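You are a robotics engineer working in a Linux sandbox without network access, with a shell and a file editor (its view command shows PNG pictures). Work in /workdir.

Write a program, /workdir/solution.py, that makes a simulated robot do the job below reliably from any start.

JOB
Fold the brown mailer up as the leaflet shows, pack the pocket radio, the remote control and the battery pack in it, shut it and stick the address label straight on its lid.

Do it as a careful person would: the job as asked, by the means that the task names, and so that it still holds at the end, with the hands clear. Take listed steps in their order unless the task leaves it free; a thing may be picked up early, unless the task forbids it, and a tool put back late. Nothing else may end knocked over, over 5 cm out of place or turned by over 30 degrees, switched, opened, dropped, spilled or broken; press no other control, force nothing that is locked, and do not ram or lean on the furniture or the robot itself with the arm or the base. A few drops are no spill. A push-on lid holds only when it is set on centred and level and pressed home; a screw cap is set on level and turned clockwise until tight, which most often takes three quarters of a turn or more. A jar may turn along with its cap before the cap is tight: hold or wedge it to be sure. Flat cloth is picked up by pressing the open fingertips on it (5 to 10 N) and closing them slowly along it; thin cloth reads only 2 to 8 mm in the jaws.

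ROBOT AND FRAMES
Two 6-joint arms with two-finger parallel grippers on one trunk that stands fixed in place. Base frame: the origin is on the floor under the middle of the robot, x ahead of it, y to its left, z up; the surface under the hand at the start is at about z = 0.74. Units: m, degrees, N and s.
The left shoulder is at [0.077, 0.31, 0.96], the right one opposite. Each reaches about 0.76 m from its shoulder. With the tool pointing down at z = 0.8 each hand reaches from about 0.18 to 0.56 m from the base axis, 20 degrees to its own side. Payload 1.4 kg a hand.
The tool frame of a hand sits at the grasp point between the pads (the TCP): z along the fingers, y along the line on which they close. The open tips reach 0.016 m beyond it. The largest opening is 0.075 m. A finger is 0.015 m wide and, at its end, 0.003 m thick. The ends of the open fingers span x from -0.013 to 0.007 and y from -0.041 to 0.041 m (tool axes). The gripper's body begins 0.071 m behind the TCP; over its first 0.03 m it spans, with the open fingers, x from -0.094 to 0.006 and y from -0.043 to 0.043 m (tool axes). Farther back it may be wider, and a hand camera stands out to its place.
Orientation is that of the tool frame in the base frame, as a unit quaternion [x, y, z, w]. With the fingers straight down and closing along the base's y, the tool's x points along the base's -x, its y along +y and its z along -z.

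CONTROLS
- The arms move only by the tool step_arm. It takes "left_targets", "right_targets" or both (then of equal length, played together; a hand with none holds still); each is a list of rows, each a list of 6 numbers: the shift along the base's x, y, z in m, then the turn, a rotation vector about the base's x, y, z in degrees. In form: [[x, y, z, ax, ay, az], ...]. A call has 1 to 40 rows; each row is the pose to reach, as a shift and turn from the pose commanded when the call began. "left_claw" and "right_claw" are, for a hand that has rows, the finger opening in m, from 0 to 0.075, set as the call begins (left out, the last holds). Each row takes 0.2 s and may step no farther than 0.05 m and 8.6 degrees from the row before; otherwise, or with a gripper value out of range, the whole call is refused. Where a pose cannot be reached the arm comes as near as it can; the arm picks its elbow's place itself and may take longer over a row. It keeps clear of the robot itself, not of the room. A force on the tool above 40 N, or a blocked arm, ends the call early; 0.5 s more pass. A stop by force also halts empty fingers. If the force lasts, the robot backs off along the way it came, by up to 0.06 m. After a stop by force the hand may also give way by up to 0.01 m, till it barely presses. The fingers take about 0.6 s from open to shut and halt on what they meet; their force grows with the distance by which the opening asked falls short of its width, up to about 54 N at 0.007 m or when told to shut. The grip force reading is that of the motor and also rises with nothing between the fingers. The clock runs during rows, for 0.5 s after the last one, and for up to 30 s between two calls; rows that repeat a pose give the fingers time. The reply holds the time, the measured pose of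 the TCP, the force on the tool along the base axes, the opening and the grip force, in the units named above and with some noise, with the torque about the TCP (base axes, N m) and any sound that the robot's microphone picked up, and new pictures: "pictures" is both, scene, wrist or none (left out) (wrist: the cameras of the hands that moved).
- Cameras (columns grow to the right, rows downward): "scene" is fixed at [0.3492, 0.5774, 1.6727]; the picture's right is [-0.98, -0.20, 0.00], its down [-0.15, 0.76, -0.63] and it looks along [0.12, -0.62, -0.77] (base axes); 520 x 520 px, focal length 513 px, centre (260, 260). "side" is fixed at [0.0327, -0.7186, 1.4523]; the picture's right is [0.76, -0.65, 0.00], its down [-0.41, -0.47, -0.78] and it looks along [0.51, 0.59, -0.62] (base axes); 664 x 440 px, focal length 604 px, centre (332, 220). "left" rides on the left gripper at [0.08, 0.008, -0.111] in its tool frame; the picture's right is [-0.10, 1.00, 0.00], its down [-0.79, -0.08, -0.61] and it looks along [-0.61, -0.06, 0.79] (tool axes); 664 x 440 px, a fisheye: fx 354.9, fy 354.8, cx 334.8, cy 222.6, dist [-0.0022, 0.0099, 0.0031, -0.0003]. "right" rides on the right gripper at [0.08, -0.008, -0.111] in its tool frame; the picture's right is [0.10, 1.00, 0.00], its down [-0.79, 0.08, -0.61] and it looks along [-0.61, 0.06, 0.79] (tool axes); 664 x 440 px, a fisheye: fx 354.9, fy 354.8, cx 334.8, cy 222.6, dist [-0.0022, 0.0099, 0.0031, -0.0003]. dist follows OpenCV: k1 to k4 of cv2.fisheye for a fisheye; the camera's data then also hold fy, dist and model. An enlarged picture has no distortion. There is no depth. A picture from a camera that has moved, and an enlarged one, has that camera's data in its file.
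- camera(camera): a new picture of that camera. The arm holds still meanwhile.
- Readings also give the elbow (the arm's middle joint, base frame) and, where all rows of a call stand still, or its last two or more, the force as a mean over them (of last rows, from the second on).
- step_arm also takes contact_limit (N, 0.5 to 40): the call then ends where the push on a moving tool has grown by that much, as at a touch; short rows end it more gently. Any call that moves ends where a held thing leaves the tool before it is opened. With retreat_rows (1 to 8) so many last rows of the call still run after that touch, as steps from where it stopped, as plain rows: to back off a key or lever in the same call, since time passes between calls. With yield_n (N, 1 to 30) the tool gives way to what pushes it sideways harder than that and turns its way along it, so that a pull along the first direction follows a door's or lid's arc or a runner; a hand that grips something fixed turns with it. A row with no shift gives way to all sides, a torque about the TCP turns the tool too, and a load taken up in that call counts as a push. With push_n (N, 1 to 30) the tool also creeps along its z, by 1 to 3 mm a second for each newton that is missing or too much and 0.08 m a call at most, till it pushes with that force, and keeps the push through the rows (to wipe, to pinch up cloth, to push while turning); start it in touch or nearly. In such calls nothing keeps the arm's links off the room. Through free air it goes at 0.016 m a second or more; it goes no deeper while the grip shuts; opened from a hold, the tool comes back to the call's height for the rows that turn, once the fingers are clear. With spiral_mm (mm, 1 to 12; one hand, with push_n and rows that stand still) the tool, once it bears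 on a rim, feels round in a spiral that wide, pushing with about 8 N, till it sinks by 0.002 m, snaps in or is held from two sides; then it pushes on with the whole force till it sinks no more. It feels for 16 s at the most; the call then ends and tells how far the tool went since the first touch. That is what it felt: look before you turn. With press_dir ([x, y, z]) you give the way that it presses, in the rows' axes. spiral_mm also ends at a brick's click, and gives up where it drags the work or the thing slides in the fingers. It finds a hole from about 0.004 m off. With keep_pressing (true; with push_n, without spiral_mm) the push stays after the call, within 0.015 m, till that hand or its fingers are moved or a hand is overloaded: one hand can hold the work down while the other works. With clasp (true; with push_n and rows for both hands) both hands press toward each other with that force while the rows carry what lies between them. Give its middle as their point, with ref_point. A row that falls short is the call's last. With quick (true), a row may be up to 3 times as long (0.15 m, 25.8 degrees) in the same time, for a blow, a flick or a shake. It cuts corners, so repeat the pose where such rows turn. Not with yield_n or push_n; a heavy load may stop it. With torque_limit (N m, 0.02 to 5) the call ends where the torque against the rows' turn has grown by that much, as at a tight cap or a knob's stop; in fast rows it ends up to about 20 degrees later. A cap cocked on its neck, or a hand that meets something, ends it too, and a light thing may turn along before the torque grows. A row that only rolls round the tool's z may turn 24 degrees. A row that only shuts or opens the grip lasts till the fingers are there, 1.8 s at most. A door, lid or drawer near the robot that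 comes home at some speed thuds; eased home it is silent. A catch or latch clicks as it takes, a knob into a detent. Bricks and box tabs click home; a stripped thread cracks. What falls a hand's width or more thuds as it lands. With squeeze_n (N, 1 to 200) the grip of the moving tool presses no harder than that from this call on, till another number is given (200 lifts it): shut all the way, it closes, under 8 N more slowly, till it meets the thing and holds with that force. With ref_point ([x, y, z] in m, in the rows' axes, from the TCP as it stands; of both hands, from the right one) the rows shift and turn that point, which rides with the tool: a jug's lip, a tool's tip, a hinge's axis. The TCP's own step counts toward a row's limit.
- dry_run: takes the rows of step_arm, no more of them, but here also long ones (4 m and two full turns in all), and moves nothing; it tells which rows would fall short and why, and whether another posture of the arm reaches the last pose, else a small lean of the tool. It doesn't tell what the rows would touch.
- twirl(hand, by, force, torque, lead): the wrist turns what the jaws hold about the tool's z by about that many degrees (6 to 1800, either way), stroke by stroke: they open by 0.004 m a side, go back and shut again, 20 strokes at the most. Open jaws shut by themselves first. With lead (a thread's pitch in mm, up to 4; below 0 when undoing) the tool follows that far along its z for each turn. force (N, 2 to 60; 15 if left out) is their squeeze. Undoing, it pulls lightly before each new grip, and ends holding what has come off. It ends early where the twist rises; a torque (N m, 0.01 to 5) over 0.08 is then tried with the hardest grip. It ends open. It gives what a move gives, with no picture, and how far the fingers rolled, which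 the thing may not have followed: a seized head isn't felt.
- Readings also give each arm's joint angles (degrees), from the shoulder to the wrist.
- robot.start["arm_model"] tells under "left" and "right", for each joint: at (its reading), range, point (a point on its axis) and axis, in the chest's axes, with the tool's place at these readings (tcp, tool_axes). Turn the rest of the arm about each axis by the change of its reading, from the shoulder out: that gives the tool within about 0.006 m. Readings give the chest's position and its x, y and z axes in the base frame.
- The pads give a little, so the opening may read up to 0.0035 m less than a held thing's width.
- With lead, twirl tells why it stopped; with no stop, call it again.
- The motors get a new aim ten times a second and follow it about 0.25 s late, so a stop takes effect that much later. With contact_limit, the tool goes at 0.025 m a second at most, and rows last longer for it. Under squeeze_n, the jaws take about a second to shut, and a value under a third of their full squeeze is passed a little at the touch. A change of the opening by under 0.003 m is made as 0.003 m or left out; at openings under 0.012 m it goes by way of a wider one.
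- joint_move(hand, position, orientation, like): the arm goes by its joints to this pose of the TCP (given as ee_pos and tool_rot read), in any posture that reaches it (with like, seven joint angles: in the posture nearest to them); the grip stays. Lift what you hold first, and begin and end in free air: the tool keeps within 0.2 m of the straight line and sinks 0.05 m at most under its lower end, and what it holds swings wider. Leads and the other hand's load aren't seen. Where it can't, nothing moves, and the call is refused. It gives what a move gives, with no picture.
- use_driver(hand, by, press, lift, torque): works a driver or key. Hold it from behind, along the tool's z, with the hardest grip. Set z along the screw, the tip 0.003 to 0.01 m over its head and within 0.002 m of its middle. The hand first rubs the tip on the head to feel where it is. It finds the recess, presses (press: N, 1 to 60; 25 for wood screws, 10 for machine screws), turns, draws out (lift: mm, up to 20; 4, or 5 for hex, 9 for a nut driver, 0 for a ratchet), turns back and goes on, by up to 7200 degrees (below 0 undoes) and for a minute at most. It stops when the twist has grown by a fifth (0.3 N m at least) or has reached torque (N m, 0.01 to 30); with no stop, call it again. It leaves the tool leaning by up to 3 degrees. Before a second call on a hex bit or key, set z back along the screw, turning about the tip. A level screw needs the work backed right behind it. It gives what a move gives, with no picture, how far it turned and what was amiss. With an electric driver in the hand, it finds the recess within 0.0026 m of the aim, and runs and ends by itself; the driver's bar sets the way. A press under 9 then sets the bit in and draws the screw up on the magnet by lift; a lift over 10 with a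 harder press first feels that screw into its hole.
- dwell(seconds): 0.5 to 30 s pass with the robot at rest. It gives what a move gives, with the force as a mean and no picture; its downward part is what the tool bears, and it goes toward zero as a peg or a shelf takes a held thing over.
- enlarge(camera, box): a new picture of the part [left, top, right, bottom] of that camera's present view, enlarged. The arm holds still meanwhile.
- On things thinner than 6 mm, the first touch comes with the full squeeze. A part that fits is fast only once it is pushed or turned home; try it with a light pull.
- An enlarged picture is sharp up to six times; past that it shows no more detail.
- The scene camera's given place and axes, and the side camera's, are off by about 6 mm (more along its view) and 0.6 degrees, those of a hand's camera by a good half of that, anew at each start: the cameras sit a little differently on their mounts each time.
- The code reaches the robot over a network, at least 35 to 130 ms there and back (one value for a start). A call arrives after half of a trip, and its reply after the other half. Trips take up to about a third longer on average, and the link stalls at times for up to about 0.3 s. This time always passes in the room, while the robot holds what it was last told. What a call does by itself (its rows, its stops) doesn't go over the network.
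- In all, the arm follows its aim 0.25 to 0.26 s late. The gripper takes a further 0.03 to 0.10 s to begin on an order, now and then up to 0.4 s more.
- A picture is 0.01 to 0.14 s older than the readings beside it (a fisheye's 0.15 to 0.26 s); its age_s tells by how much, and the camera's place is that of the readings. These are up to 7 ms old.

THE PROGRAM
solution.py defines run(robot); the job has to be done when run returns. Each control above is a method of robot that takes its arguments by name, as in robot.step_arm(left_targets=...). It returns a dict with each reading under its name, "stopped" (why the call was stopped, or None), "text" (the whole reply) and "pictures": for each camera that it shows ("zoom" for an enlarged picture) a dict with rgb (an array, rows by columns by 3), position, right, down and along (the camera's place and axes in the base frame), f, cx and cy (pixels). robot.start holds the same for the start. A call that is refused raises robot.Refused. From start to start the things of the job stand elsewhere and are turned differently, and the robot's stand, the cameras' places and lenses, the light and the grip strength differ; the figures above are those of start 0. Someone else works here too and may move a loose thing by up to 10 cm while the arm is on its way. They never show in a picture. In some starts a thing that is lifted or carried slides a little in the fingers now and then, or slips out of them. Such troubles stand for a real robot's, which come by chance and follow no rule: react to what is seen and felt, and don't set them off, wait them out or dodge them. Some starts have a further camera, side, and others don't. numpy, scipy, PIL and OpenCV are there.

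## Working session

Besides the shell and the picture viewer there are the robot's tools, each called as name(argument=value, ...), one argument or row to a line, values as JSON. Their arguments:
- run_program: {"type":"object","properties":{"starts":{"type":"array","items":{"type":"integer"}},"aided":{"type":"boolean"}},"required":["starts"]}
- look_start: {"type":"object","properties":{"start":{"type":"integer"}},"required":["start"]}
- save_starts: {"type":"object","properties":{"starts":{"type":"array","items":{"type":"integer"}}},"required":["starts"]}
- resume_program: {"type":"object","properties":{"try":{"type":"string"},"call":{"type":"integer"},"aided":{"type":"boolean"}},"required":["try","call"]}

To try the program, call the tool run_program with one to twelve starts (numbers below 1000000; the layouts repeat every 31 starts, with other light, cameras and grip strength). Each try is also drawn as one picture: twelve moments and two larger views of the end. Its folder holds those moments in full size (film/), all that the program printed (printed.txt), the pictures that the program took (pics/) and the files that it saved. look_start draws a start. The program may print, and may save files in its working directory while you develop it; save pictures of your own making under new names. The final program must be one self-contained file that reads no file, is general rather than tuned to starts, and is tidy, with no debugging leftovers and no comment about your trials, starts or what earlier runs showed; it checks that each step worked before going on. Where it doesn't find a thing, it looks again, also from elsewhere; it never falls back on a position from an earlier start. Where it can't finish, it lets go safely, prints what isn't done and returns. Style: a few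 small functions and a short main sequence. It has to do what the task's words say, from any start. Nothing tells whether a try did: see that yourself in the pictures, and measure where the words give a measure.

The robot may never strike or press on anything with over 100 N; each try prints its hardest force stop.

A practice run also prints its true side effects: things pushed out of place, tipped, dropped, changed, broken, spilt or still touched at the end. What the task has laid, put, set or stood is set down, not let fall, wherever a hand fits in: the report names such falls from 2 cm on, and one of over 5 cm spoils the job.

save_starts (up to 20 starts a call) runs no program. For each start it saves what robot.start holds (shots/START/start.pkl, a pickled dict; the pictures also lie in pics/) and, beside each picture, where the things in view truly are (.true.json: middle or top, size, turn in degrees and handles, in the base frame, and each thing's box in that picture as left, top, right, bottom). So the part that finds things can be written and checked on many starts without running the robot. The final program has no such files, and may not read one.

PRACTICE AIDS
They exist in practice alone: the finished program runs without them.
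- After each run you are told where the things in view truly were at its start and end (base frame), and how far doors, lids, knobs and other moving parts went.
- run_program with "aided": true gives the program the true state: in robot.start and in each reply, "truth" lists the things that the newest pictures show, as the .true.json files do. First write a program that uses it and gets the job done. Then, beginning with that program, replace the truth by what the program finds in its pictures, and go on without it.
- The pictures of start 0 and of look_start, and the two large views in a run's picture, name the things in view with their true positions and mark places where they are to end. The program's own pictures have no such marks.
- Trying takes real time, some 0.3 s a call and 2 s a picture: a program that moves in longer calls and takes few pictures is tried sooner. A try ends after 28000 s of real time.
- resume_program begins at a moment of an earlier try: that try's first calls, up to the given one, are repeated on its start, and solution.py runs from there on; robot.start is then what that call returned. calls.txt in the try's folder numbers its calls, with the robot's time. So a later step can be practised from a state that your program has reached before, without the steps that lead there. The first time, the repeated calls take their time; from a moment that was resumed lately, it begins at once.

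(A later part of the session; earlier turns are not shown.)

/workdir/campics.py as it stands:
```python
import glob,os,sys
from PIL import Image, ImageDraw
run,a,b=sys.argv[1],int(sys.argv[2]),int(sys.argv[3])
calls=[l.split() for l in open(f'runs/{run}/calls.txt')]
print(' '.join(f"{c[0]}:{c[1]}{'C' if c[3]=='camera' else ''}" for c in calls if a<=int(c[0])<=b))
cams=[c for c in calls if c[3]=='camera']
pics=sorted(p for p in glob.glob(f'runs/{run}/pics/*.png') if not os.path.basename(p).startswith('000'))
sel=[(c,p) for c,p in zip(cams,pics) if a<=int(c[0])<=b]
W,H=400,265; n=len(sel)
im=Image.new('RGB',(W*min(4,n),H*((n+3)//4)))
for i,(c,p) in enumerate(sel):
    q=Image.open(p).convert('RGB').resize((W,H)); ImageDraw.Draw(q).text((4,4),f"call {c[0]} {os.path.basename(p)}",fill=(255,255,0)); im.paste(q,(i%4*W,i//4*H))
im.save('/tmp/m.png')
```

```bash
cd /workdir; cat src/p5_walls.py
```

```text
# ---------------------------------------------------------------- front and back wall

WALL = 67.5
FRONT, BACK = vec(0, -54, 1.3), vec(0, 54, 1.3)


def ray(angle):
    """Direction from the front hinge along a wall that is folded up by that angle."""
    return vec(0, -cos(angle), sin(angle))


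def slide_flat(job, shift):
    """Bear on the flat mailer with both hands and drag it; the fingertips creep, so they go a third farther."""
    way = [Place(*job.box.pose + share * shift) for share in np.linspace(0, 1.35, 7)]

    def aim(arm, place, z, force=(0, 0, 0), hold=None):
        y, pitch = hold or holds[arm]
        return place.aim((arm.side * 125, y, z), closing_x(arm.side, 0, pitch), force)

    def merit(arm, hold):
        aims = [aim(arm, place, z, hold=hold) for place in (way[0], way[-1]) for z in (3, 90)]
        return min(headroom(job, arm, aims, 20), 20) - hold[0] / 40 - abs(hold[1]) / 10

    def path(arm):
        aims = [aim(arm, place, job.tip(arm)[2], (0, 0, -6)) for place in way]
        drag = aims[-1].tip - aims[0].tip
        drag *= 3 / max(8, np.linalg.norm(drag))
        return aims[:1] + [at._replace(load=at.load + np.r_[drag, 0, 0, 0]) for at in aims[1:]]

    holds = {arm: max(product((0, 85), (0, 15, -15, -30)), key=partial(merit, arm)) for arm in job.arms}
    job.travel({arm: aim(arm, way[0], 90) for arm in job.arms}, claw=20)
    job.press({arm: aim(arm, way[0], 3) for arm in job.arms}, 6)
    job.both(path, step=10, turn=3, rest=1)
    job.both(lambda arm: [aim(arm, way[-1], z) for z in (15, 90)], step=20)
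    job.mailer.put(*job.box.pose + shift)


def lay_out(job):
    """Bring the flat mailer square before the robot, with its front wall on the table."""
    turn = np.interp(job.edge, (260, 350), (0, 14))
    x = max(job.edge + 135 + turn / 2, np.clip(job.fold["x"], 380, 400))
    job.review()
    for _ in range(6):
        before = state_at(job.box.pose)
        shift = vec(x, roomy_y(job, x, -90 - turn, -75), -90 - turn) - job.box.pose
        if (abs(shift) < (10, 25, 8 - turn / 4)).all():
            return
        slide_flat(job, shift / max(1, *abs(shift) / (70, 60, 25)))
        job.review(before)
    raise Trouble("the mailer would not slide into place")


def pry_front(job, along, pitch):
    """Grip the flat front wall between its hinge and its edge, and roll it up a little."""
    arm, box, inner = job.right, job.box, vec(0, -37.5, 0)

    def aim(point, tilt, at, push=0, torque=0):
        return box.aim(point, closing_y(1, -tilt, pitch), (0, 0, -push), (torque, 0, 0), at)

    foot = vec(along, -49.5, 0)
    job.travel({arm: aim(foot + 70 * Z, -2, inner)}, claw=75)
    job.go(arm, aim(foot + 16 * Z, -2, inner))
    job.go(arm, aim(foot + 2 * Z, -2, inner), step=5)
    foot[2] = job.tip(arm, inner)[2]
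    job.go(arm, aim(foot, -2, inner, 20, .75))
    job.go(arm, aim(foot, -2, .95 * inner, 20, .75), claw=WALL - 6, squeeze=16, rest=4)
    inner = inner * arm.opening / 75
    foot = job.tip(arm, inner)
    job.go(arm, *[aim(foot, tilt, inner, 20, -.2 * (tilt > -2)) for tilt in range(-2, 39, 2)], step=4, rest=3)
    job.go(arm, aim(foot, 38, inner), claw=75, rest=2)
    job.go(arm, aim(foot + (0, -10, 25), 38, inner), aim(foot + (0, -10, 70), 12, inner))


def pinch_front(job, along, pitch):
    """Close on the edge of the slanting front wall and follow it up; returns the radius of the pinch."""
    arm, box, start, lean = job.right, job.box, job.fold["front"], 15
    depth = (WALL * sin(start) - 4.7 + 6 * sin(pitch)) / cos(lean)

    def span(angle):
        return max(3, depth * cos(angle + lean) / sin(angle + lean) + 3)

    def aim(angle, opening, gap=0):
        edge = FRONT + along * X + WALL * ray(angle)
        return box.aim(edge - depth * ray(90 - lean) + (opening / 2 - gap) * ray(180 - lean),
                       closing_y(1, lean, pitch), (0, 0, -3 * (angle > start)))

    opening = min(75, span(start) + 18)
    ready, back = aim(start, opening, 9), box.axes @ ray(90 - lean)
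    job.travel({arm: ready.shifted(max(25, depth + 15) * back + 35 * Z)}, claw=opening)
    job.go(arm, ready.shifted(max(15, depth + 10) * back), ready.shifted(15 * back), step=18)
    job.go(arm, ready, step=3)
    job.go(arm, aim(start, span(start)), claw=0, squeeze=25, rest=3)
    if start < 46:
        job.go(arm, *[aim(angle, span(angle)) for angle in np.arange(start + 4, 50, 4)], step=6)
    job.go(arm, *[aim(angle, span(angle)) for angle in np.linspace(max(49, start), 75, 8)[1:]],
           claw=0, squeeze=200, step=6, rest=2)
    return min(WALL - 8, (job.tip(arm)[2] - 1.3) / sin(75))


def raise_front(job):
    """Work the front wall up until the right hand holds it deep between its fingers."""
    arm = job.right
    for attempt in range(12):
        along, angle = (60, 45, 70)[attempt % 3], job.fold["front"]
        if angle < 11:
            pry_front(job, along, (-20, -14, -26)[attempt % 3] - max(0, job.fold["x"] - 430) / 7)
            job.expect("front", 12, 8)
        else:
            radius = pinch_front(job, 60, -20 if angle < 34 else -30)
            if arm.opening > 1 and angle >= 34:
                job.expect("front", 75, 6)
                return
            if arm.opening > 1:
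                def aim(angle, roll, *load):
                    return job.box.aim(FRONT + 60 * X + radius * ray(angle), closing_y(1, roll, -20), *load)
                job.go(arm, *[aim(t, 86 - t, (0, 0, -5), (-.25, 0, 0)) for t in (80, 85, 90)], rest=15)
                job.go(arm, *[aim(t, 15) for t in (80, 70, 60, 50)])
            job.expect("front", 44 if arm.opening > 1 else angle)
            job.let_go(arm, 50, 50)
        job.review()
    raise Trouble("the front wall would not come up")


class Pinch:
    """A hand's hold on the front wall, by which it steadies, tilts or slides the mailer."""

    def __init__(self, job, arm, pitch):
        self.job, self.arm, self.pitch = job, arm, pitch
        self.along, self.radius = job.tip(arm)[0], (job.tip(arm)[2] - 1.3) / sin(job.fold["front"])

    def aim(self, angle, push=0, rest=87):
        return self.job.box.aim(FRONT + self.along * X + self.radius * ray(angle), closing_y(self.arm.side, 90 - angle, self.pitch),
                                (0, 0, -push), (-.41 * np.radians(angle - rest), 0, 0))

    def slide(self, x, y, yaw, angle, rest=87):
        job = self.job
        job.go(self.arm, self.aim(angle, 0, rest))
        job.mailer.put(x, y, yaw)
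        job.go(self.arm, self.aim(angle, 0, rest), step=12, turn=3)
        job.expect("front", angle, 4)
        self.steady(angle, rest)

    def steady(self, angle, rest=87):
        """Bear down, and have the other hand see where the mailer has come to lie."""
        self.job.go(self.arm, self.aim(angle, 10, rest), rest=1)
        self.job.look(self.job.other(self.arm))
        self.along = self.job.tip(self.arm)[0]

    def release(self):
        """Bend the wall past upright, to make good what its crease has lost, and let it go."""
        self.job.go(self.arm, self.aim(95, 5), rest=8)
        self.job.go(self.arm, self.aim(87))
        self.job.let_go(self.arm, 30, 100)
        self.job.expect("front", 86, 5)


def hold_down(job, point, force):
    """Pin a flat panel to the table with the left hand, which leans out of the right one's way."""
    aim = job.box.aim((*point, 3), pointing(-1, 42, 5, Y))
    job.travel({job.left: aim.shifted(job.box.axes @ (-40, 0, 125))}, claw=0)
    job.go(job.left, aim.shifted(90 * Z))
    job.press({job.left: aim}, force)


def work_place(job):
    """A pose of the mailer with raised walls that both hands reach well."""
    x = max(385, job.edge + 75)
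    return x, roomy_y(job, x, -92, -75), -92


def raise_back(job):
    """Crease the back wall: pin the lid, and carry the base up and over by the front wall."""
    arm, pinch = job.right, Pinch(job, job.right, -30)
    x = max(375, job.edge + 20) - 54
    pinch.slide(x, roomy_y(job, x, -95, -75), -95, 80, 50)
    hold_down(job, (-50, 155), 18)
    box, pinned, hinge, extra = job.box, job.tip(job.left)[1], BACK + pinch.along * X, 0

    def aim(lift, effort=1):
        wall = np.interp(lift, (0, 10, 50, 90, 145), (82, 86, 102, 106, 114))
        force = effort * ((np.interp(lift, (0, 50, 90, 145), (1, 3, 5.5, 6.5)) + extra) * ray(lift + 90)
                          - np.interp(lift, (5, 20, 50), (0, 6, 9)) * ray(lift))
        lever = pinch.radius * ray(wall)
        return box.aim(hinge + 106 * ray(lift) + lever, closing_y(1, 90 - wall, -30), force, np.cross(force, lever) / 1e3)

    job.go(arm, aim(0, 0), aim(6, 0))
    for low, high in zip((6, 20, 35, 50, 65, 80, 95, 105), (20, 35, 50, 65, 80, 95, 105, 112)):
        job.go(arm, *map(aim, np.linspace(low, high, 4)[1:]))
        hinge[1] = BACK[1] + job.tip(job.left)[1] - pinned
        _, y, z = box.axes.T @ arm.pose()[1][:, 2]
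        _, y, z = job.tip(arm) - pinch.radius * ray(np.degrees(np.arctan2(-z, y))) - hinge
        extra = np.clip(extra + .4 * (high - np.degrees(np.arctan2(z, -y))), -4, 8)
        if arm.opening < 1:
            raise Trouble("the front wall slipped from the fingers")
    job.go(arm, aim(112), rest=15)
    extra = 0
    job.go(arm, *[aim(lift, max(0, lift - 50) / 70) for lift in range(105, 44, -5)])
    job.go(job.left, job.left.aim.slack(), job.left.aim.shifted(50 * Z), job.left.aim.shifted(box.axes @ (-100, -15, 107)),
           job.left.aim.shifted(box.axes @ (-170, -115, 130)))
    goal = work_place(job)
    box = Place(*(box.pose + goal) / 2)
    job.go(arm, *[aim(lift, 0) for lift in range(40, -1, -5)])
    job.mailer.put(*box.pose)
    job.expect("back", 49, 10)
    job.step_back(job.left)
    pinch.slide(*goal, 80, 55)
    if job.fold["back"] < 38:
        raise Trouble("the back wall did not take its crease")


def overbend_front(job):
    """Press the front wall nearly flat on the base, so that it springs back to upright."""
    arm, along, outer = job.right, job.tip(job.right)[0], vec(0, 17, 0)
    hold_down(job, (-34, 28), 24)
    pin = job.left.aim

    def push(angle, effort=1):
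        """The pad's friction turns the push toward the pin and the table, so that the mailer doesn't slew."""
        slant = np.interp(angle, (125, 160), (.3, 0)) * (X + ray(angle))
        return effort * .41 * np.radians(.42 * angle + 9.3) / .052 * (ray(angle + 90) - slant)

    def aim(angle, effort=1, more=0):
        point = FRONT + along * X + 52 * ray(angle) + (1.3 + max(0, 15.5 * cos(angle))) * ray(angle - 90)
        return job.box.aim(point, closing_y(1, 0, -42), push(angle, effort) - more * Z, at=outer)

    def sweep(angles, efforts, **options):
        job.move({arm: list(map(aim, angles, efforts)),
                  job.left: [pin._replace(load=pin.load - np.r_[job.box.axes @ (push(*a) * (.6, .6, 0)), 0, 0, 0])
                             for a in zip(angles, efforts)]}, **options)

    sweep([80], [1], claw={arm: 34}, rest=1)
    sweep(np.linspace(85, 170, 15), np.ones(15), rest=1)
    for more in (5, 10, 14, 18, 22):
        if arm.strain < 29:
            job.go(arm, aim(170, 1, more), rest=3)
    job.go(arm, rest=12)
    angles = np.linspace(165, 76, 16)
    sweep(angles, np.clip((angles - 88) / 77, 0, 1))
    job.move({arm: [arm.aim.shifted(60 * Z)], job.left: [pin.slack(), pin.shifted(90 * Z), pin.shifted(job.box.axes @ (-130, -20, 130))]})
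    job.expect("front", 87, 8)
    ears = "left front ear", "right front ear"
    for name in ears:
        job.expect(name, -45, 0)
    job.review({"front": 75} | dict.fromkeys(ears, 0))
    if not 80 < job.fold["front"] < 108:
        raise Trouble("the front wall does not stay up")


def raise_walls(job):
    if job.fold["front"] < 11:
        lay_out(job)
    raise_front(job)
    if job.fold["back"] < 38:
        raise_back(job)
    else:
        Pinch(job, job.right, -30).slide(*work_place(job), 80, 55)
    overbend_front(job)
```

```bash
cd /workdir; cat src/p6_sides.py
```

```text
# ---------------------------------------------------------------- ears and side walls

def beside(job, arm, x, z, lean, opening=0, force=(0, 0), y=-15, pitch=-28):
    """Aim for a hand's inner finger at its side wall; x and the force count outward and up."""
    s = arm.side
    return job.box.aim((s * x, y, z), closing_x(s, lean, pitch), (s * force[0], 0, force[1]), at=(0, s * opening / 2, 0))


def back_axes(angle):
    """Directions up the back wall and out of its inner face."""
    return vec(0, cos(angle), sin(angle)), vec(0, -sin(angle), cos(angle))


def grab_front(job, arm):
    """Take the upright front wall between the fingers."""
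    angle = job.fold["front"]

    def aim(radius):
        return job.box.aim(FRONT + arm.side * 55 * X + radius * ray(angle), closing_y(arm.side, 90 - angle, -26))

    job.travel({arm: aim(120)}, claw=35)
    job.go(arm, aim(33), step=20)
    job.go(arm, claw=0, squeeze=200, rest=3)
    if arm.opening < 1:
        raise Trouble("the fingers missed the front wall")
    return Pinch(job, arm, -26)


def side_place(job, arm):
    """Where the mailer gives a hand room to work at its side."""
    x, now = max(395, job.edge + 75), job.box.pose
    if arm is job.left:
        return x, roomy_y(job, x, -90, -70), -90

    def merit(pose):
        job.mailer.put(*pose)
        aims = [beside(job, arm, *point, 50, y=-25) for point in ((270, 55), (250, 27), (215, 20))]
        room = headroom(job, arm, aims + [ear_aim(job, arm, 0, 20, shift=30 * X + 15 * Z)])
        return min(room, 15) + min(leeway(job, now, pose), 15) / 2 - abs(pose[1]) / 25 - abs(pose[2] + 90) / 5 - (pose[0] - x) / 10

    best = max(product((x, x + 20), range(-20, 141, 16), (-98, -90)), key=merit)
    job.mailer.put(*now)
    return best


def ear_aim(job, arm, angle, gap=6, push=0, shift=0, nearer=0):
    """Aim for the shut fingers behind a back ear that is folded by that angle."""
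    out, (up, inward) = arm.side * X, back_axes(job.fold["back"])
    along, ahead = out * cos(angle) + inward * sin(angle), inward * cos(angle) - out * sin(angle)
    bearing = np.interp(angle, (0, 40, 80, 110, 140), (5, 15, 45, 62, 72))
    radius = np.interp(angle, (20, 70, 112, 146), (37, 31, 31, 37)) - nearer
    return job.box.aim(BACK + 95 * out + 30 * up + radius * along - gap * ahead + shift,
                       pointing(arm.side, np.interp(angle, (80, 140), (55, 42)), bearing, -X), push * ahead)


def fold_back_ear(job, arm, more):
    """Sweep a back ear round, well past square; with more, farther and nearer its crease."""
    name, out, aim = arm.name + " back ear", arm.side * X, partial(ear_aim, job, arm, nearer=more / 2)
    start, top = max(0, job.fold[name] - 10), 148 + more
    job.travel({arm: aim(start, 20, shift=55 * out + 85 * Z)}, claw=0)
    job.go(arm, aim(start, 20, shift=30 * out + 15 * Z), aim(start, 20), step=20)
    job.go(arm, *[aim(angle, 6, 2.5) for angle in np.arange(start, 81, 10)],
           *[aim(angle, 4, np.interp(angle, (110, 146), (2.5, 4))) for angle in np.linspace(90, top, 6)], step=12, rest=10)
    job.go(arm, *map(aim, np.linspace(top, 65, 6)), aim(60, 20, shift=10 * out + 45 * Z), step=12)


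def fold_front_ear(job, arm, more):
    """The same for a front ear, with the front wall held just short of upright."""
    name, out = arm.name + " front ear", arm.side * X
    start, top = job.fold[name], 158 + more

    def aim(angle, height=34, push=0):
        across, inward = 30 * cos(angle) + 13 * sin(angle), 30 * sin(angle) - 9 * cos(angle)
        return job.box.aim(FRONT + (95 + across) * out + height * ray(83) + inward * ray(173), closing_y(arm.side, 7, -35),
                           push * (ray(173) * cos(angle) - out * sin(angle)))

    job.travel({arm: aim(start - 30, 110)}, claw=0)
    job.go(arm, aim(start - 30), step=20)
    job.go(arm, *[aim(angle, push=2) for angle in np.linspace(start - 15, top, 12)], step=12, rest=4)
    job.go(arm, *map(aim, np.linspace(top, 65, 6)), aim(60, 110), step=12)


def raise_outer(job, arm, pinch):
    """Lift the mailer by its front wall, slip the fingers under the side panel and bend that up."""
    def aim(*where, **more):
        return beside(job, arm, *where, **more)

    held = pinch.aim(83, 8)
    job.travel({arm: aim(275, 120, 30)}, claw=0)
    job.move({pinch.arm: [held.slack(), held.shifted(50 * Z)], arm: [arm.aim, aim(270, 55, 50, y=-25)]})
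    job.go(arm, aim(250, 27, 50, y=-25), aim(215, 20, 50, y=-25), step=15)
    job.move({pinch.arm: [held.slack(), held], arm: [aim(213, 32, 50, y=-20), aim(205, 55, 50)]}, step=10)
    job.go(arm, aim(182, 85, 50), aim(140, 92, 50, force=(-1.5, 0)), aim(100, 85, 50, force=(-2, 0)), step=15, rest=12)
    job.go(arm, aim(140, 90, 50), aim(190, 70, 50), aim(235, 110, 45), aim(220, 170, 35), step=20)
    job.expect(arm.name + " outer", 40, 15)
    job.expect(arm.name + " top", 3, 5)


def fold_side(job, arm):
    """Fold one side's ears in and its outer wall up, while the other hand holds the front wall."""
    pinch = grab_front(job, job.other(arm))
    pinch.slide(*side_place(job, arm), 83)
    for part, fold in ("front ear", fold_front_ear), ("back ear", fold_back_ear):
        name = f"{arm.name} {part}"
        for more in 0, 6, 10:
            before = job.fold[name]
            if before < 74:
                fold(job, arm, more)
                job.expect(name, 80, 0)
                job.step_back(arm, claw=75)
                pinch.steady(83)
                job.expect(name, job.ear_angle(name) or before, 0)
        if job.fold[name] < 66:
            raise Trouble(f"the {name} would not fold")
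    name = arm.name + " outer"
    if job.fold[name] < 28:
        raise_outer(job, arm, pinch)
    pinch.release()
    job.review({name: 0})
    if job.fold[name] < 28:
        raise Trouble(f"the {name} wall would not come up")


def roll_inner(job, arm, steady):
    """Stand the outer wall up and roll the inner wall over it, until both lie between the fingers."""
    def aim(x, *where, **more):
        return beside(job, arm, x, *where, y=np.interp(x, (100, 200), (6, -15)), pitch=np.interp(x, (100, 200), (-37, -28)), **more)

    def over(bend, push=2):
        x, z = min(89, 92 - 45 * sin(bend)), 70 + 45 * cos(bend) + np.interp(bend, (100, 150, 180), (0, 6, 8))
        lean = np.interp(bend, (50, 90, 120, 150, 180), (50, 35, 22, 10, 0))
        return aim(x, z, lean, min(70, (100 - x) / cos(lean)), (-push * cos(bend), -push * sin(bend) - 1))

    job.travel({arm: aim(235, 165, 35)}, claw=0)
    if job.fold[arm.name + " top"] + job.fold[arm.name + " inner"] < 45:
        job.go(arm, aim(250, 100, 45), aim(240, 55, 50), aim(195, 50, 50), aim(180, 85, 50))
        job.go(arm, aim(140, 95, 50, force=(-1.5, 0)), aim(102, 105, 50, force=(-2, 0)), step=12)
    else:
        job.go(arm, aim(175, 108, 50, 70), claw=70)
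    job.move({arm: [aim(102, 105, 50, 70, (-2, 0))], job.other(arm): [steady]}, claw={arm: 70}, step=12, rest=1)
    job.go(arm, aim(80, 104, 50, 70, (-2, 0)), over(55), step=12)
    job.go(arm, over(70), over(85), over(100), claw=60, step=12)
    for bends in (110, 120, 130), (140, 150, 160), (170, 180, 180):
        job.go(arm, *[over(bend, 0) for bend in bends], claw=0, squeeze=20, step=6, rest=2)


def seat_tabs(job, arm):
    """Squeeze the double wall and shear its inner layer down until the tabs click into their slots."""
    def shear(*stages, **options):
        for lean, push in stages:
            job.go(arm, beside(job, arm, 95 - .6 * lean, 31, lean, 0, (0, -push), 6, -37), rest=2, **options)

    clicks = job.clicks
    for _ in range(3):
        shear((2, 0), (2, 0), claw=0, squeeze=200)
        if arm.opening > 12:
            shear((5, 0), (8, 0))
        shear((0, 0), claw=0, squeeze=20)
        shear((0, 8), (-4, 12), (-8, 12), (-12, 12), (-12, 18), (-11, 0))
        shear((-6, 0), (3, 0), claw=24)
        if job.clicks > clicks:
            break
    shear((3, 0), claw=0, squeeze=200)
    shear((-2, 12), (-6, 15), (-10, 15), (-8, 0))
    shear((-2, 0), claw=30)
    job.go(arm, beside(job, arm, 95, 120, 0))


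def hold_back_ear(job, arm):
    """Draw the back wall upright by its folded ear; returns the aim that holds it firmly there."""
    start = job.fold["back"]

    def aim(wall, push=0, back=0, x=97):
        (up, inward), tool = back_axes(wall), closing_x(1, 0, 39 - wall)
        return job.box.aim(BACK + arm.side * x * X + 42 * up + 24 * inward - back * tool[:, 2], tool, (0, 0, -push),
                           (0, -arm.side * push / 25, 0))

    pinch = grab_front(job, job.other(arm))
    pinch.slide(max(400, job.fold["x"]), np.clip(job.fold["y"], -20, 50), -90, 85)
    job.travel({arm: aim(start, back=130, x=104)}, claw=35)
    job.go(arm, aim(start, back=50, x=104), aim(start, x=104), step=20)
    job.go(arm, aim(start, x=100), claw=0, squeeze=200, rest=3)
    if arm.opening < 1:
        raise Trouble("the fingers missed the back ear")
    job.go(arm, *[aim(wall, 14 * share) for wall, share in np.linspace((start, 0), (82, 1), 8)[1:]], rest=2)
    job.expect("back", 82, 6)
    pinch.release()
    job.step_back(pinch.arm, claw=75)
    job.look(pinch.arm)
    return aim(88 + (82 - job.fold["back"]) / 2, 16)


def hold_side(job, arm, place, push):
    """Take a finished side wall between the fingers, slide the mailer to a place and bear down."""
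    def aim(z, down=0):
        return beside(job, arm, 95, z, 0, force=(0, -down), y=-5, pitch=-45)

    job.travel({arm: aim(125)}, claw=35)
    job.go(arm, aim(35), step=20)
    job.go(arm, claw=0, squeeze=200, rest=3)
    if not 5 < arm.opening < 14:
        raise Trouble("the fingers missed the side wall")
    job.mailer.put(*place)
    job.go(arm, aim(35), aim(35, push), step=15, turn=4, rest=1)
    return arm.aim


def leave_side(job, arm):
    job.go(arm, arm.aim.slack())
    job.go(arm, claw=25, rest=1)
    job.go(arm, arm.aim.shifted(30 * Z - job.box.axes @ Y * 10), beside(job, arm, 96, 125, 0, y=-5, pitch=-38))


def side_panels(side):
    return [f"{side} {part}" for part in ("outer", "top", "inner")]


def lock_side(job, arm, first):
    """Roll one inner wall over and lock it, while the other hand keeps the front and back walls up."""
    other, names = job.other(arm), side_panels(arm.name)

    def locked():
        return job.fold[names[0]] > 80 and job.fold[names[1]] + job.fold[names[2]] > 150

    if not locked():
        steady = hold_back_ear(job, other) if first else hold_side(job, other, side_place(job, arm), 12)
        if not first:
            job.step_back(arm, claw=75)
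            job.look(arm)
        roll_inner(job, arm, steady)
        for name in names + ["back"] * first:
            job.expect(name, 90, 8)
        seat_tabs(job, arm)
        leave_side(job, other)
        job.review(dict.fromkeys(names + ["back"] * first, 47))
    if not locked():
        raise Trouble(f"the {arm.name} side wall did not lock")
    for name in *names, arm.name + " front ear", arm.name + " back ear", "front", "back":
        job.expect(name, 89.5, 0)
    job.expect("lid", 2, 4)


def fold_left(job):
    fold_side(job, job.left)


def fold_right(job):
    fold_side(job, job.right)


def lock_left(job):
    lock_side(job, job.left, True)


def lock_right(job):
    lock_side(job, job.right, False)
```

```bash
cd /workdir; awk '{print $1,$2,$4,$5,$6,$7}' runs/156_start1050/calls.txt | sed -n 105,206p | tr '\n' ';' | cut -c1-4000
```

```text
105 171.8 step_arm   ;106 172.9 step_arm   ;107 174.3 step_arm   ;108 175.8 step_arm   ;109 177.2 step_arm   ;110 181.0 step_arm   ;111 182.6 step_arm   ;112 184.1 step_arm   ;113 185.5 step_arm   ;114 188.6 step_arm   ;115 192.8 step_arm   ;116 195.8 step_arm   ;117 199.4 step_arm   ;118 199.4 camera   ;119 199.5 camera   ;120 203.3 step_arm   ;121 205.0 step_arm   ;122 206.5 step_arm   ;123 207.5 step_arm   ;124 208.2 step_arm   ;125 209.4 step_arm   ;126 209.4 camera   ;127 212.9 step_arm   ;128 214.2 step_arm   ;129 218.0 step_arm   ;130 221.2 step_arm   ;131 224.7 step_arm   ;132 225.7 step_arm   ;133 225.7 camera   ;134 227.5 step_arm   ;135 229.3 step_arm   ;136 235.6 step_arm   ;137 238.8 step_arm   ;138 240.6 step_arm   ;139 241.5 step_arm   ;140 241.5 camera   ;141 243.1 step_arm   ;142 245.0 step_arm   ;143 246.7 step_arm   ;144 248.9 step_arm   ;145 253.7 step_arm   ;146 257.0 step_arm   ;147 259.6 step_arm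   ;148 260.5 step_arm   ;149 261.9 step_arm   ;150 263.1 step_arm   ;151 266.6 step_arm   ;152 266.7 camera   ;153 266.7 camera   ;154 270.6 step_arm   ;155 272.2 step_arm   ;156 273.7 step_arm   ;157 274.8 step_arm   ;158 277.7 step_arm   ;159 278.9 step_arm   ;160 278.9 camera   ;161 282.4 step_arm   ;162 283.8 step_arm   ;163 287.6 step_arm   ;164 290.7 step_arm   ;165 294.3 step_arm   ;166 295.2 step_arm   ;167 295.3 camera   ;168 297.0 step_arm   ;169 298.7 step_arm   ;170 305.1 step_arm   ;171 308.3 step_arm   ;172 310.2 step_arm   ;173 311.2 step_arm   ;174 311.2 camera   ;175 312.9 step_arm   ;176 314.7 step_arm   ;177 320.5 step_arm   ;178 323.6 step_arm   ;179 325.6 step_arm   ;180 326.6 step_arm   ;181 326.6 camera   ;182 328.1 step_arm   ;183 329.8 step_arm   ;184 331.7 step_arm   ;185 333.9 step_arm   ;186 338.6 step_arm   ;187 342.0 step_arm   ;188 344.5 step_arm   ;189 345.5 step_arm   ;190 346.8 step_arm   ;191 348.0 step_arm   ;192 351.6 step_arm   ;193 351.6 camera   ;194 351.7 camera   ;195 356.1 step_arm   ;196 356.1 camera   ;197 356.2 camera   ;198 366.2 step_arm   ;199 366.2 camera   ;200 366.3 camera   ;201 376.9 step_arm   ;202 376.9 camera   ;203 377.0 camera   ;204 387.7 step_arm   ;205 387.8 camera   ;206 387.8 camera   ;
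```

View /workdir/runs/156_start1050/film.png

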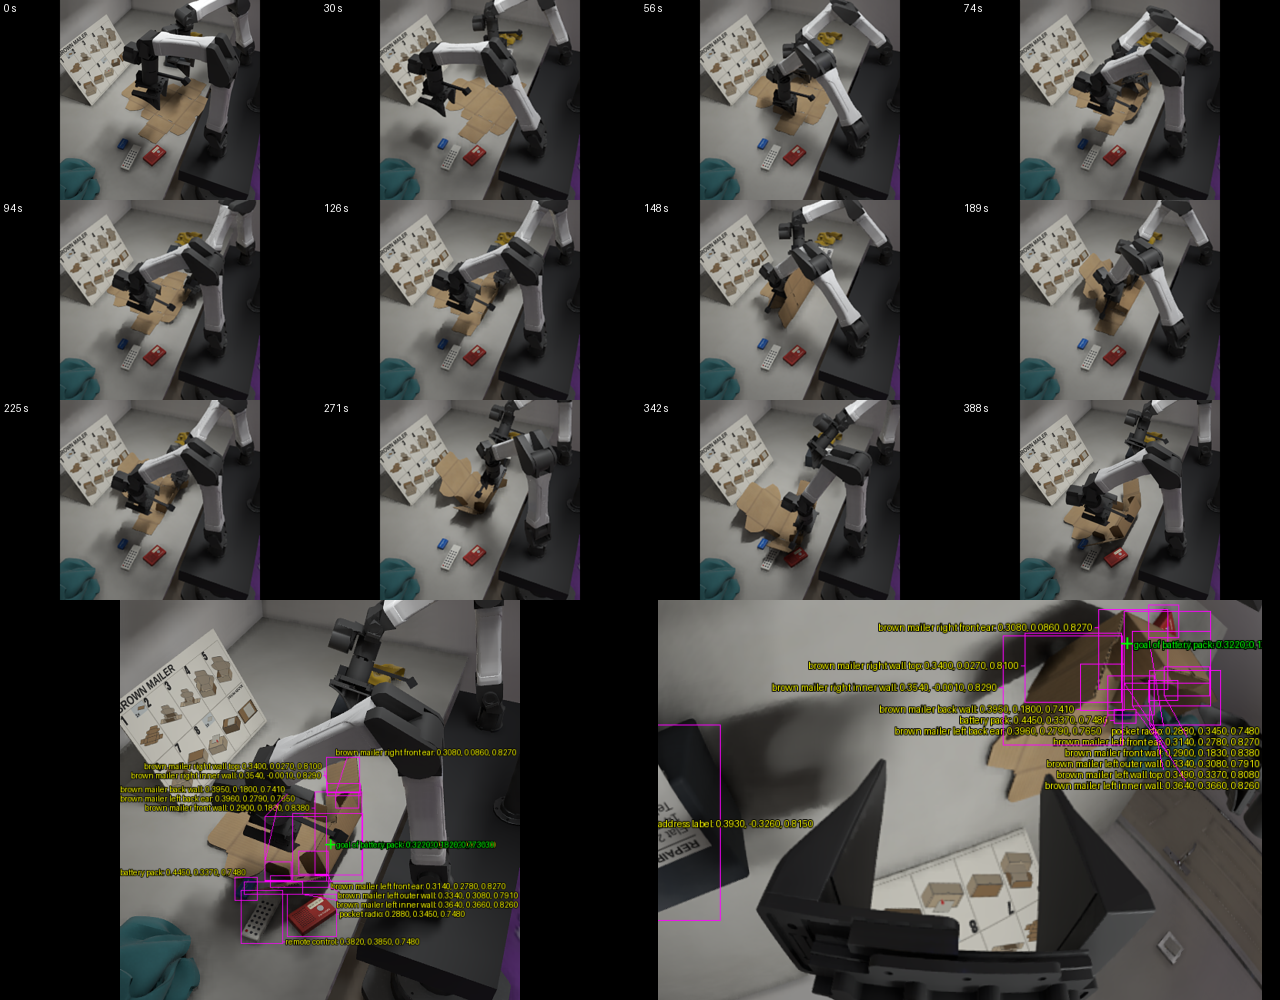

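```bash
cd /workdir; python3 campics.py 156_start1050 150 197
```

```text
150:263.1 151:266.6 152:266.7C 153:266.7C 154:270.6 155:272.2 156:273.7 157:274.8 158:277.7 159:278.9 160:278.9C 161:282.4 162:283.8 163:287.6 164:290.7 165:294.3 166:295.2 167:295.3C 168:297.0 169:298.7 170:305.1 171:308.3 172:310.2 173:311.2 174:311.2C 175:312.9 176:314.7 177:320.5 178:323.6 179:325.6 180:326.6 181:326.6C 182:328.1 183:329.8 184:331.7 185:333.9 186:338.6 187:342.0 188:344.5 189:345.5 190:346.8 191:348.0 192:351.6 193:351.6C 194:351.7C 195:356.1 196:356.1C 197:356.2C
```

View /tmp/m.png

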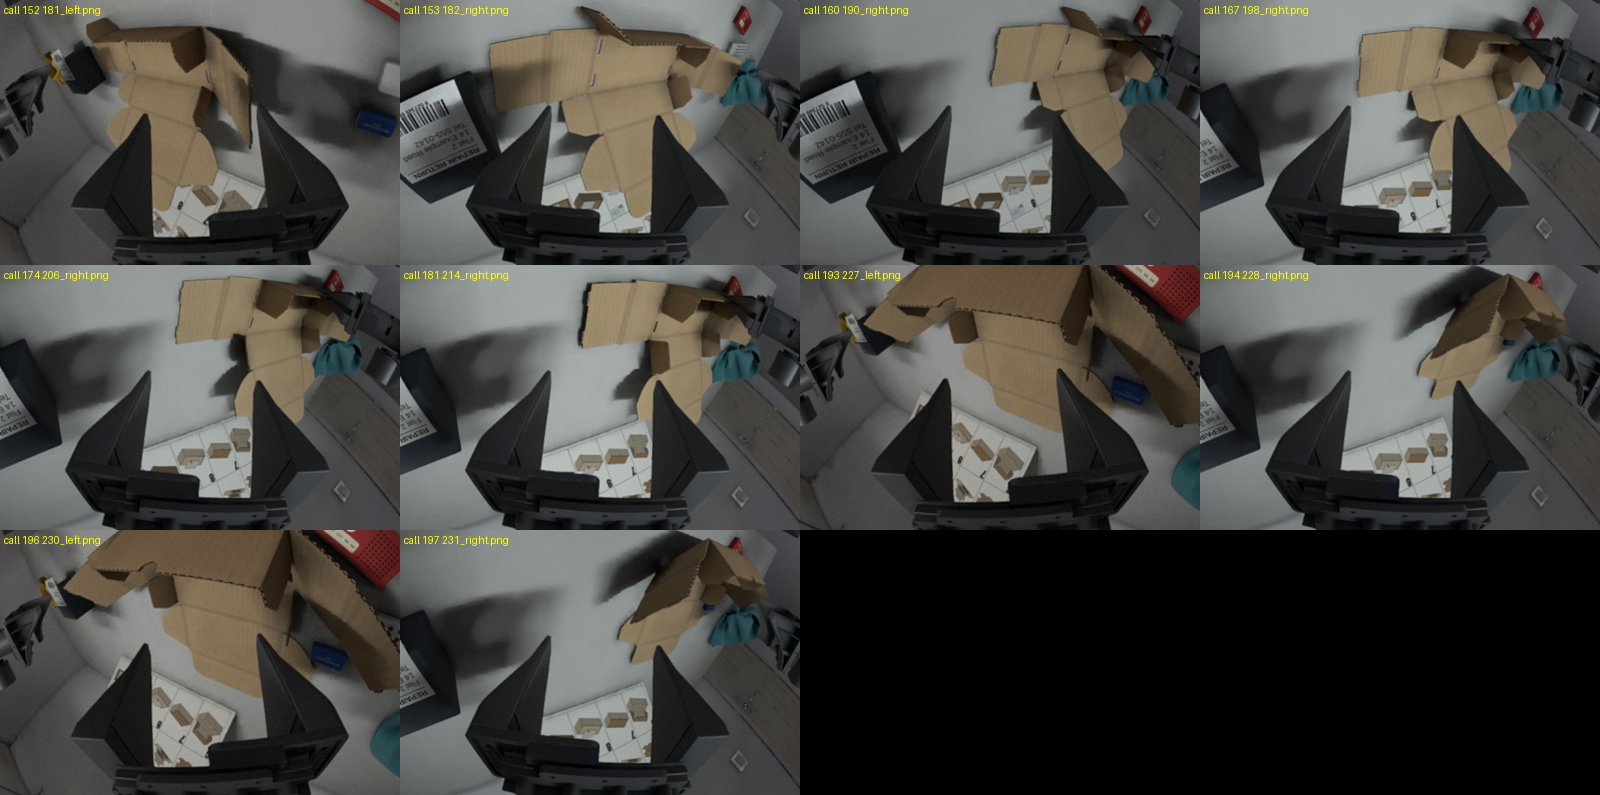

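```bash
cd /workdir; cat peek.py peekm.py; cat dv/base.py; cat s lg; ls dv; ls runs | sed 's/_.*//' | sort -n | uniq -c | tail -22
```

```text
def run(robot):
    for k in ("left_ee_pos","left_tool_rot","left_ft_force","left_wrist_torque","left_opening","left_joint angles","right_ee_pos","right_tool_rot","right_ft_force","right_opening","stopped"):
        print(k, robot.start.get(k))
    for c in ("scene","right","left","side"):
        try: robot.camera(camera=c)
        except Exception: pass
from PIL import Image
import glob,sys
fs=sorted(glob.glob(f'runs/{sys.argv[1]}/pics/*.png'))[-4:]
im=Image.new('RGB',(1328,960))
for i,f in enumerate(fs):
    print(f); im.paste(Image.open(f).convert('RGB'),(i%2*664,i//2*520))
im.save('/tmp/m.png')


import pickle, time, sys, glob, traceback, copy
np.set_printoptions(precision=1, suppress=True, linewidth=200)
LOG=open('log.txt','w',buffering=1)
import types; sys.modules['sol']=types.ModuleType('sol')
for _n,_c in list(globals().items()):
    if isinstance(_c,type) and _c.__module__==__name__: _c.__module__='sol'; setattr(sys.modules['sol'],_n,_c)
_print=print
def log(*a): _print(*a,file=LOG)
def short(n): return ''.join(w[0].upper() if w in('left','right') else w[:2] for w in n.split())
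def print(*a,**k):
    _print(*a,**k); log('PRINT',*a)
class Link:
    def __init__(s, r): s.r=r; s.start=r.start; s.Refused=r.Refused; s.n=0; s.truth={}; s.last=r.start; s.pics=0
    def __getattr__(s, n):
        if n.startswith('__'): raise AttributeError(n)
        def f(**k):
            a=getattr(s.r,n)(**k); s.last=a if 'time_s' in a else s.last; s.call=a; s.n+=1; s.pics+=len(a.get('pictures') or ())
            if a.get('pictures'): s.truth.update({t['name']:t for t in a.get('truth') or ()})
            return a
        return f
def true_folds(T):
    D={}
    for n,t in T.items():
        if 'now' in t:
            n=n[13:].replace(' wall top',' top').replace(' wall','').replace('tuck ','').replace('lid wing','wing'); D[n]=t['now']
    return D
def where():
    return '<'.join('%s:%d'%(f.name,f.lineno) for f in traceback.extract_stack()[::-1] if f.name not in('where','step_back','review','fold_left','fold_right','lock_left','lock_right','raise_walls','shear','play','move','go','both','travel','dlook','dplay','run','<module>','<lambda>','attempt','dfind','drive') and 'solution' in f.filename)
def dump(job):
    link,job.link=job.link,None
    try: return pickle.dumps({k:v for k,v in job.__dict__.items() if k!='views'})
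    finally: job.link=link
_look,_play,_View,_find=Job.look,Robot.play,View,find
SEEN=[]; CASES=[]; JOB=[]
class View(_View):
    def __init__(s,robot,arm,picture=None):
        super().__init__(robot,arm,picture); SEEN.append(dict(arm=arm.name,q=arm.q,read=arm.read,lens={k:v for k,v in s.lens.items() if k!='rgb'},jpg=cv2.imencode('.png',s.lens['rgb'])[1]))
def dlook(job,*a,**k):
    job.link.truth={}; SEEN.clear(); before=dump(job); b=dict(job.fold); t=time.process_time(); err=None
    try: r=_look(job,*a,**k)
    except Trouble as e: err=e
    T=job.link.truth; F=true_folds(T); m=T.get('brown mailer')
    CASES.append(dict(job=before,seen=list(SEEN),truth=copy.deepcopy(T),where=where(),after=dict(job.fold)))
    txt=' '.join('%s=%.0f>%.0f(%s)~%.0f'%(short(n),b[n],job.fold[n],'%.0f'%F[n] if n in F else '?',job.mailer.doubt.get(n,0)) for n in job.mailer.panels if abs(job.fold[n])>2.5 or abs(F.get(n,0))>2.5)
    log('LOOK',len(CASES)-1,'#%d'%job.link.n,where(),'m%.2f'%getattr(job,'match',0),'%.1fs'%(time.process_time()-t),vec(b['x'],b['y'],b['yaw']),'>',job.box.pose,'err',job.box.pose-vec(m['centre'][0]*1e3,m['centre'][1]*1e3,m['yaw']) if m else '?',txt)
    if err: raise err
    return r
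Job.look=dlook
_ear=Job.ear_angle
def dear(job,name):
    a=_ear(job,name); log('EAR',name,a,true_folds(job.link.truth).get(name)); return a
Job.ear_angle=dear
def dfind(job,arm,things,*a):
    job.link.truth={}; SEEN.clear(); before=dump(job)
    try: return _find(job,arm,things,*a)
    finally:
        T=job.link.truth; CASES.append(dict(job=before,seen=list(SEEN),truth=copy.deepcopy(T),where=where()))
        for n,t in things.items(): log('FIND',len(CASES)-1,len(SEEN),n,t.place.pose,t.place.pose-vec(*np.array(T[n]['centre'][:2])*1e3,T[n]['yaw']) if n in T else '?')
find=dfind
_sn=seen_near
def seen_near(view,thing,spot,*a):
    b=copy.deepcopy(thing); r=_sn(view,thing,spot,*a); w=where()
    if 'spot_in' not in w: CASES.append(dict(job=dump(JOB[0]),seen=SEEN[-1:],truth=copy.deepcopy(JOB[0].link.truth),where=w,thing=b,args=(spot,*a)))
    log('NEAR',len(CASES)-1,w[15:55],r,thing.place.pose[:2]-spot,round(thing.state['yaw']),'m%.2f'%getattr(thing,'match',0)); return r
def keep(job,arm=None):
    job.link.truth={}; View(job,arm or job.right)
    CASES.append(dict(job=dump(job),seen=SEEN[-1:],truth=copy.deepcopy(job.link.truth),where=where())); log('KEEP',len(CASES)-1,where())
def dplay(job,rows,options):
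    e=''
    try: _play(job,rows,options)
    except Trouble as x: e='!! '+str(x); raise
    finally:
        log('  #%d t%.0f'%(job.link.n,job.link.last['time_s']),where(),*['%s%s>%s o%.1f f%s s%.0f'%(a.name[0].upper(),job.box.local(rows[a][-1].tip).round().astype(int),job.tip(a).round().astype(int),a.opening,(job.box.axes.T@a.force()).round().astype(int),a.strain) for a in rows],job.link.last.get('heard') or '',e,(job.link.last.get('stopped') or '')[:40],*['other s%.0f'%a.strain for a in job.arms if a not in rows and a.aim.load.any()])
        if WATCH&{f.name for f in traceback.extract_stack()}: watch(job)
AT=[]; WATCH=set(); CAMS=['scene']
def watch(job):
    job.link.truth={}; last=job.link.last
    for c in CAMS:
        if c in job.link.start['pictures'] or c in('left','right','scene'): job.link.camera(camera=c)
    job.link.last=last
    T=job.link.truth; F=true_folds(T); m=T.get('brown mailer')
    def tb(n):
        if 'brown mailer '+n not in T or not m: return ''
        return ' %s@%s'%(short(n),Place(m['centre'][0]*1e3,m['centre'][1]*1e3,m['yaw']).local(np.array(T['brown mailer '+n]['centre'])*1e3).round(1))
    log('    W',*[tb(n) for n in AT],' '.join('%s=%.0f'%(short(n),v) for n,v in F.items() if abs(v)>2.5 and (n in job.loose or abs(v-job.fold.get(n,0))>8)),(job.box.pose-vec(m['centre'][0]*1e3,m['centre'][1]*1e3,m['yaw'])).round() if m else '')
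Robot.play=dplay
def drive(r,FROM=None,upto=99,steps=None):
    job=Job(Link(r)); JOB[:]=[job]; first=0; marks=[]; t0=time.time()
    if r.start['time_s']>0:
        for f in glob.glob(f'/workdir/runs/{FROM}_*/marks.pkl'):
            for t,k,n,state,pos in pickle.load(open(f,'rb')):
                if abs(t-r.start['time_s'])<.06 and np.allclose(pos,r.start['left_ee_pos'],atol=3e-4): job.__dict__.update(pickle.loads(state),link=job.link); first=k; job.link.n=n
        assert first,'no mark'
    try:
        for k,step in list(enumerate(STEPS))[first:upto] if steps is None else enumerate(steps,first):
            log('STEP',k,step.__name__); attempt(job,step)
            job.link.dwell(seconds=.5); marks.append((job.link.last['time_s'],k+1,job.link.n,dump(job),job.link.last['left_ee_pos'])); log('MARK',k+1,'call',job.link.n,'t',job.link.last['time_s'],'real %.0f'%(time.time()-t0),'pics',job.link.pics)
        print('all done',job.link.n,'calls')
    except Trouble as e: print('FAILED',k,step.__name__,e); log('FAILED',e)
    except Exception: _print(traceback.format_exc()[-900:]); log(traceback.format_exc())
    job.link.truth={}
    for c in job.link.start['pictures'] if 'truth' in r.start and r.start['time_s']==0 else ('scene','left','right'): job.link.camera(camera=c)
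    T=job.link.truth; m=T.get('brown mailer')
    if m:
        B=Place(m['centre'][0]*1e3,m['centre'][1]*1e3,m['yaw']); log('END',B.pose,' '.join('%s=%.0f'%(short(n),v) for n,v in true_folds(T).items()),*['%s%s%+.0f'%(short(n),B.local(np.array(T[n]['centre'])*1e3).round(),(T[n]['yaw']-m['yaw']+90)%180-90) for n in('address label',*SIZES) if n in T])
    pickle.dump(marks,open('marks.pkl','wb')); pickle.dump(CASES,open('cases.pkl','wb'))
#!/bin/bash
# ./s RUN : compact summary
./sm $1 | sed -E 's/ [A-Za-z]*=[-0-9]*//g; s/PRINT//; s/marks:.* 10:([0-9]+).*/\1/; s/^#[0-9]+ END \[[^]]*\]/   /' | grep -v "all done" | cut -c1-150
#!/bin/bash
# ./lg RUN_startN [from-call to-call] : overview (STEP/LOOK/PRINT) or the moves between two calls
f=$(ls -d /workdir/runs/$1*|head -1)/log.txt
if [ -z "$2" ]; then grep -v '^  ' $f | sed 's/<drive:[0-9]*//; s/ [0-9.]*s \[/ [/; s/  */ /g; s/\[ /[/g; s/ \]/]/g; s/~[0-9]*//g' | cut -c1-${W:-210}; grep '!!' $f | cut -c1-200
else awk -v a=$2 -v b=$3 '/^  #/{n=substr($1,2)+0} n>=a&&n<=b' $f | sed 's/<[a-z_]*:[0-9]*//g; s/  */ /g; s/\[ /[/g; s/ \]/]/g' | cut -c1-${W:-170}; fi
all.py
base.py
cal.py
f.py
r.py
w.py
      8 135
      8 136
      2 137
      6 138
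      8 139
      1 140
      8 141
      1 142
      1 143
      1 144
      1 145
      1 146
      1 147
     10 148
     12 149
      1 150
     12 151
      1 152
      1 153
      6 154
      1 155
     12 156
```

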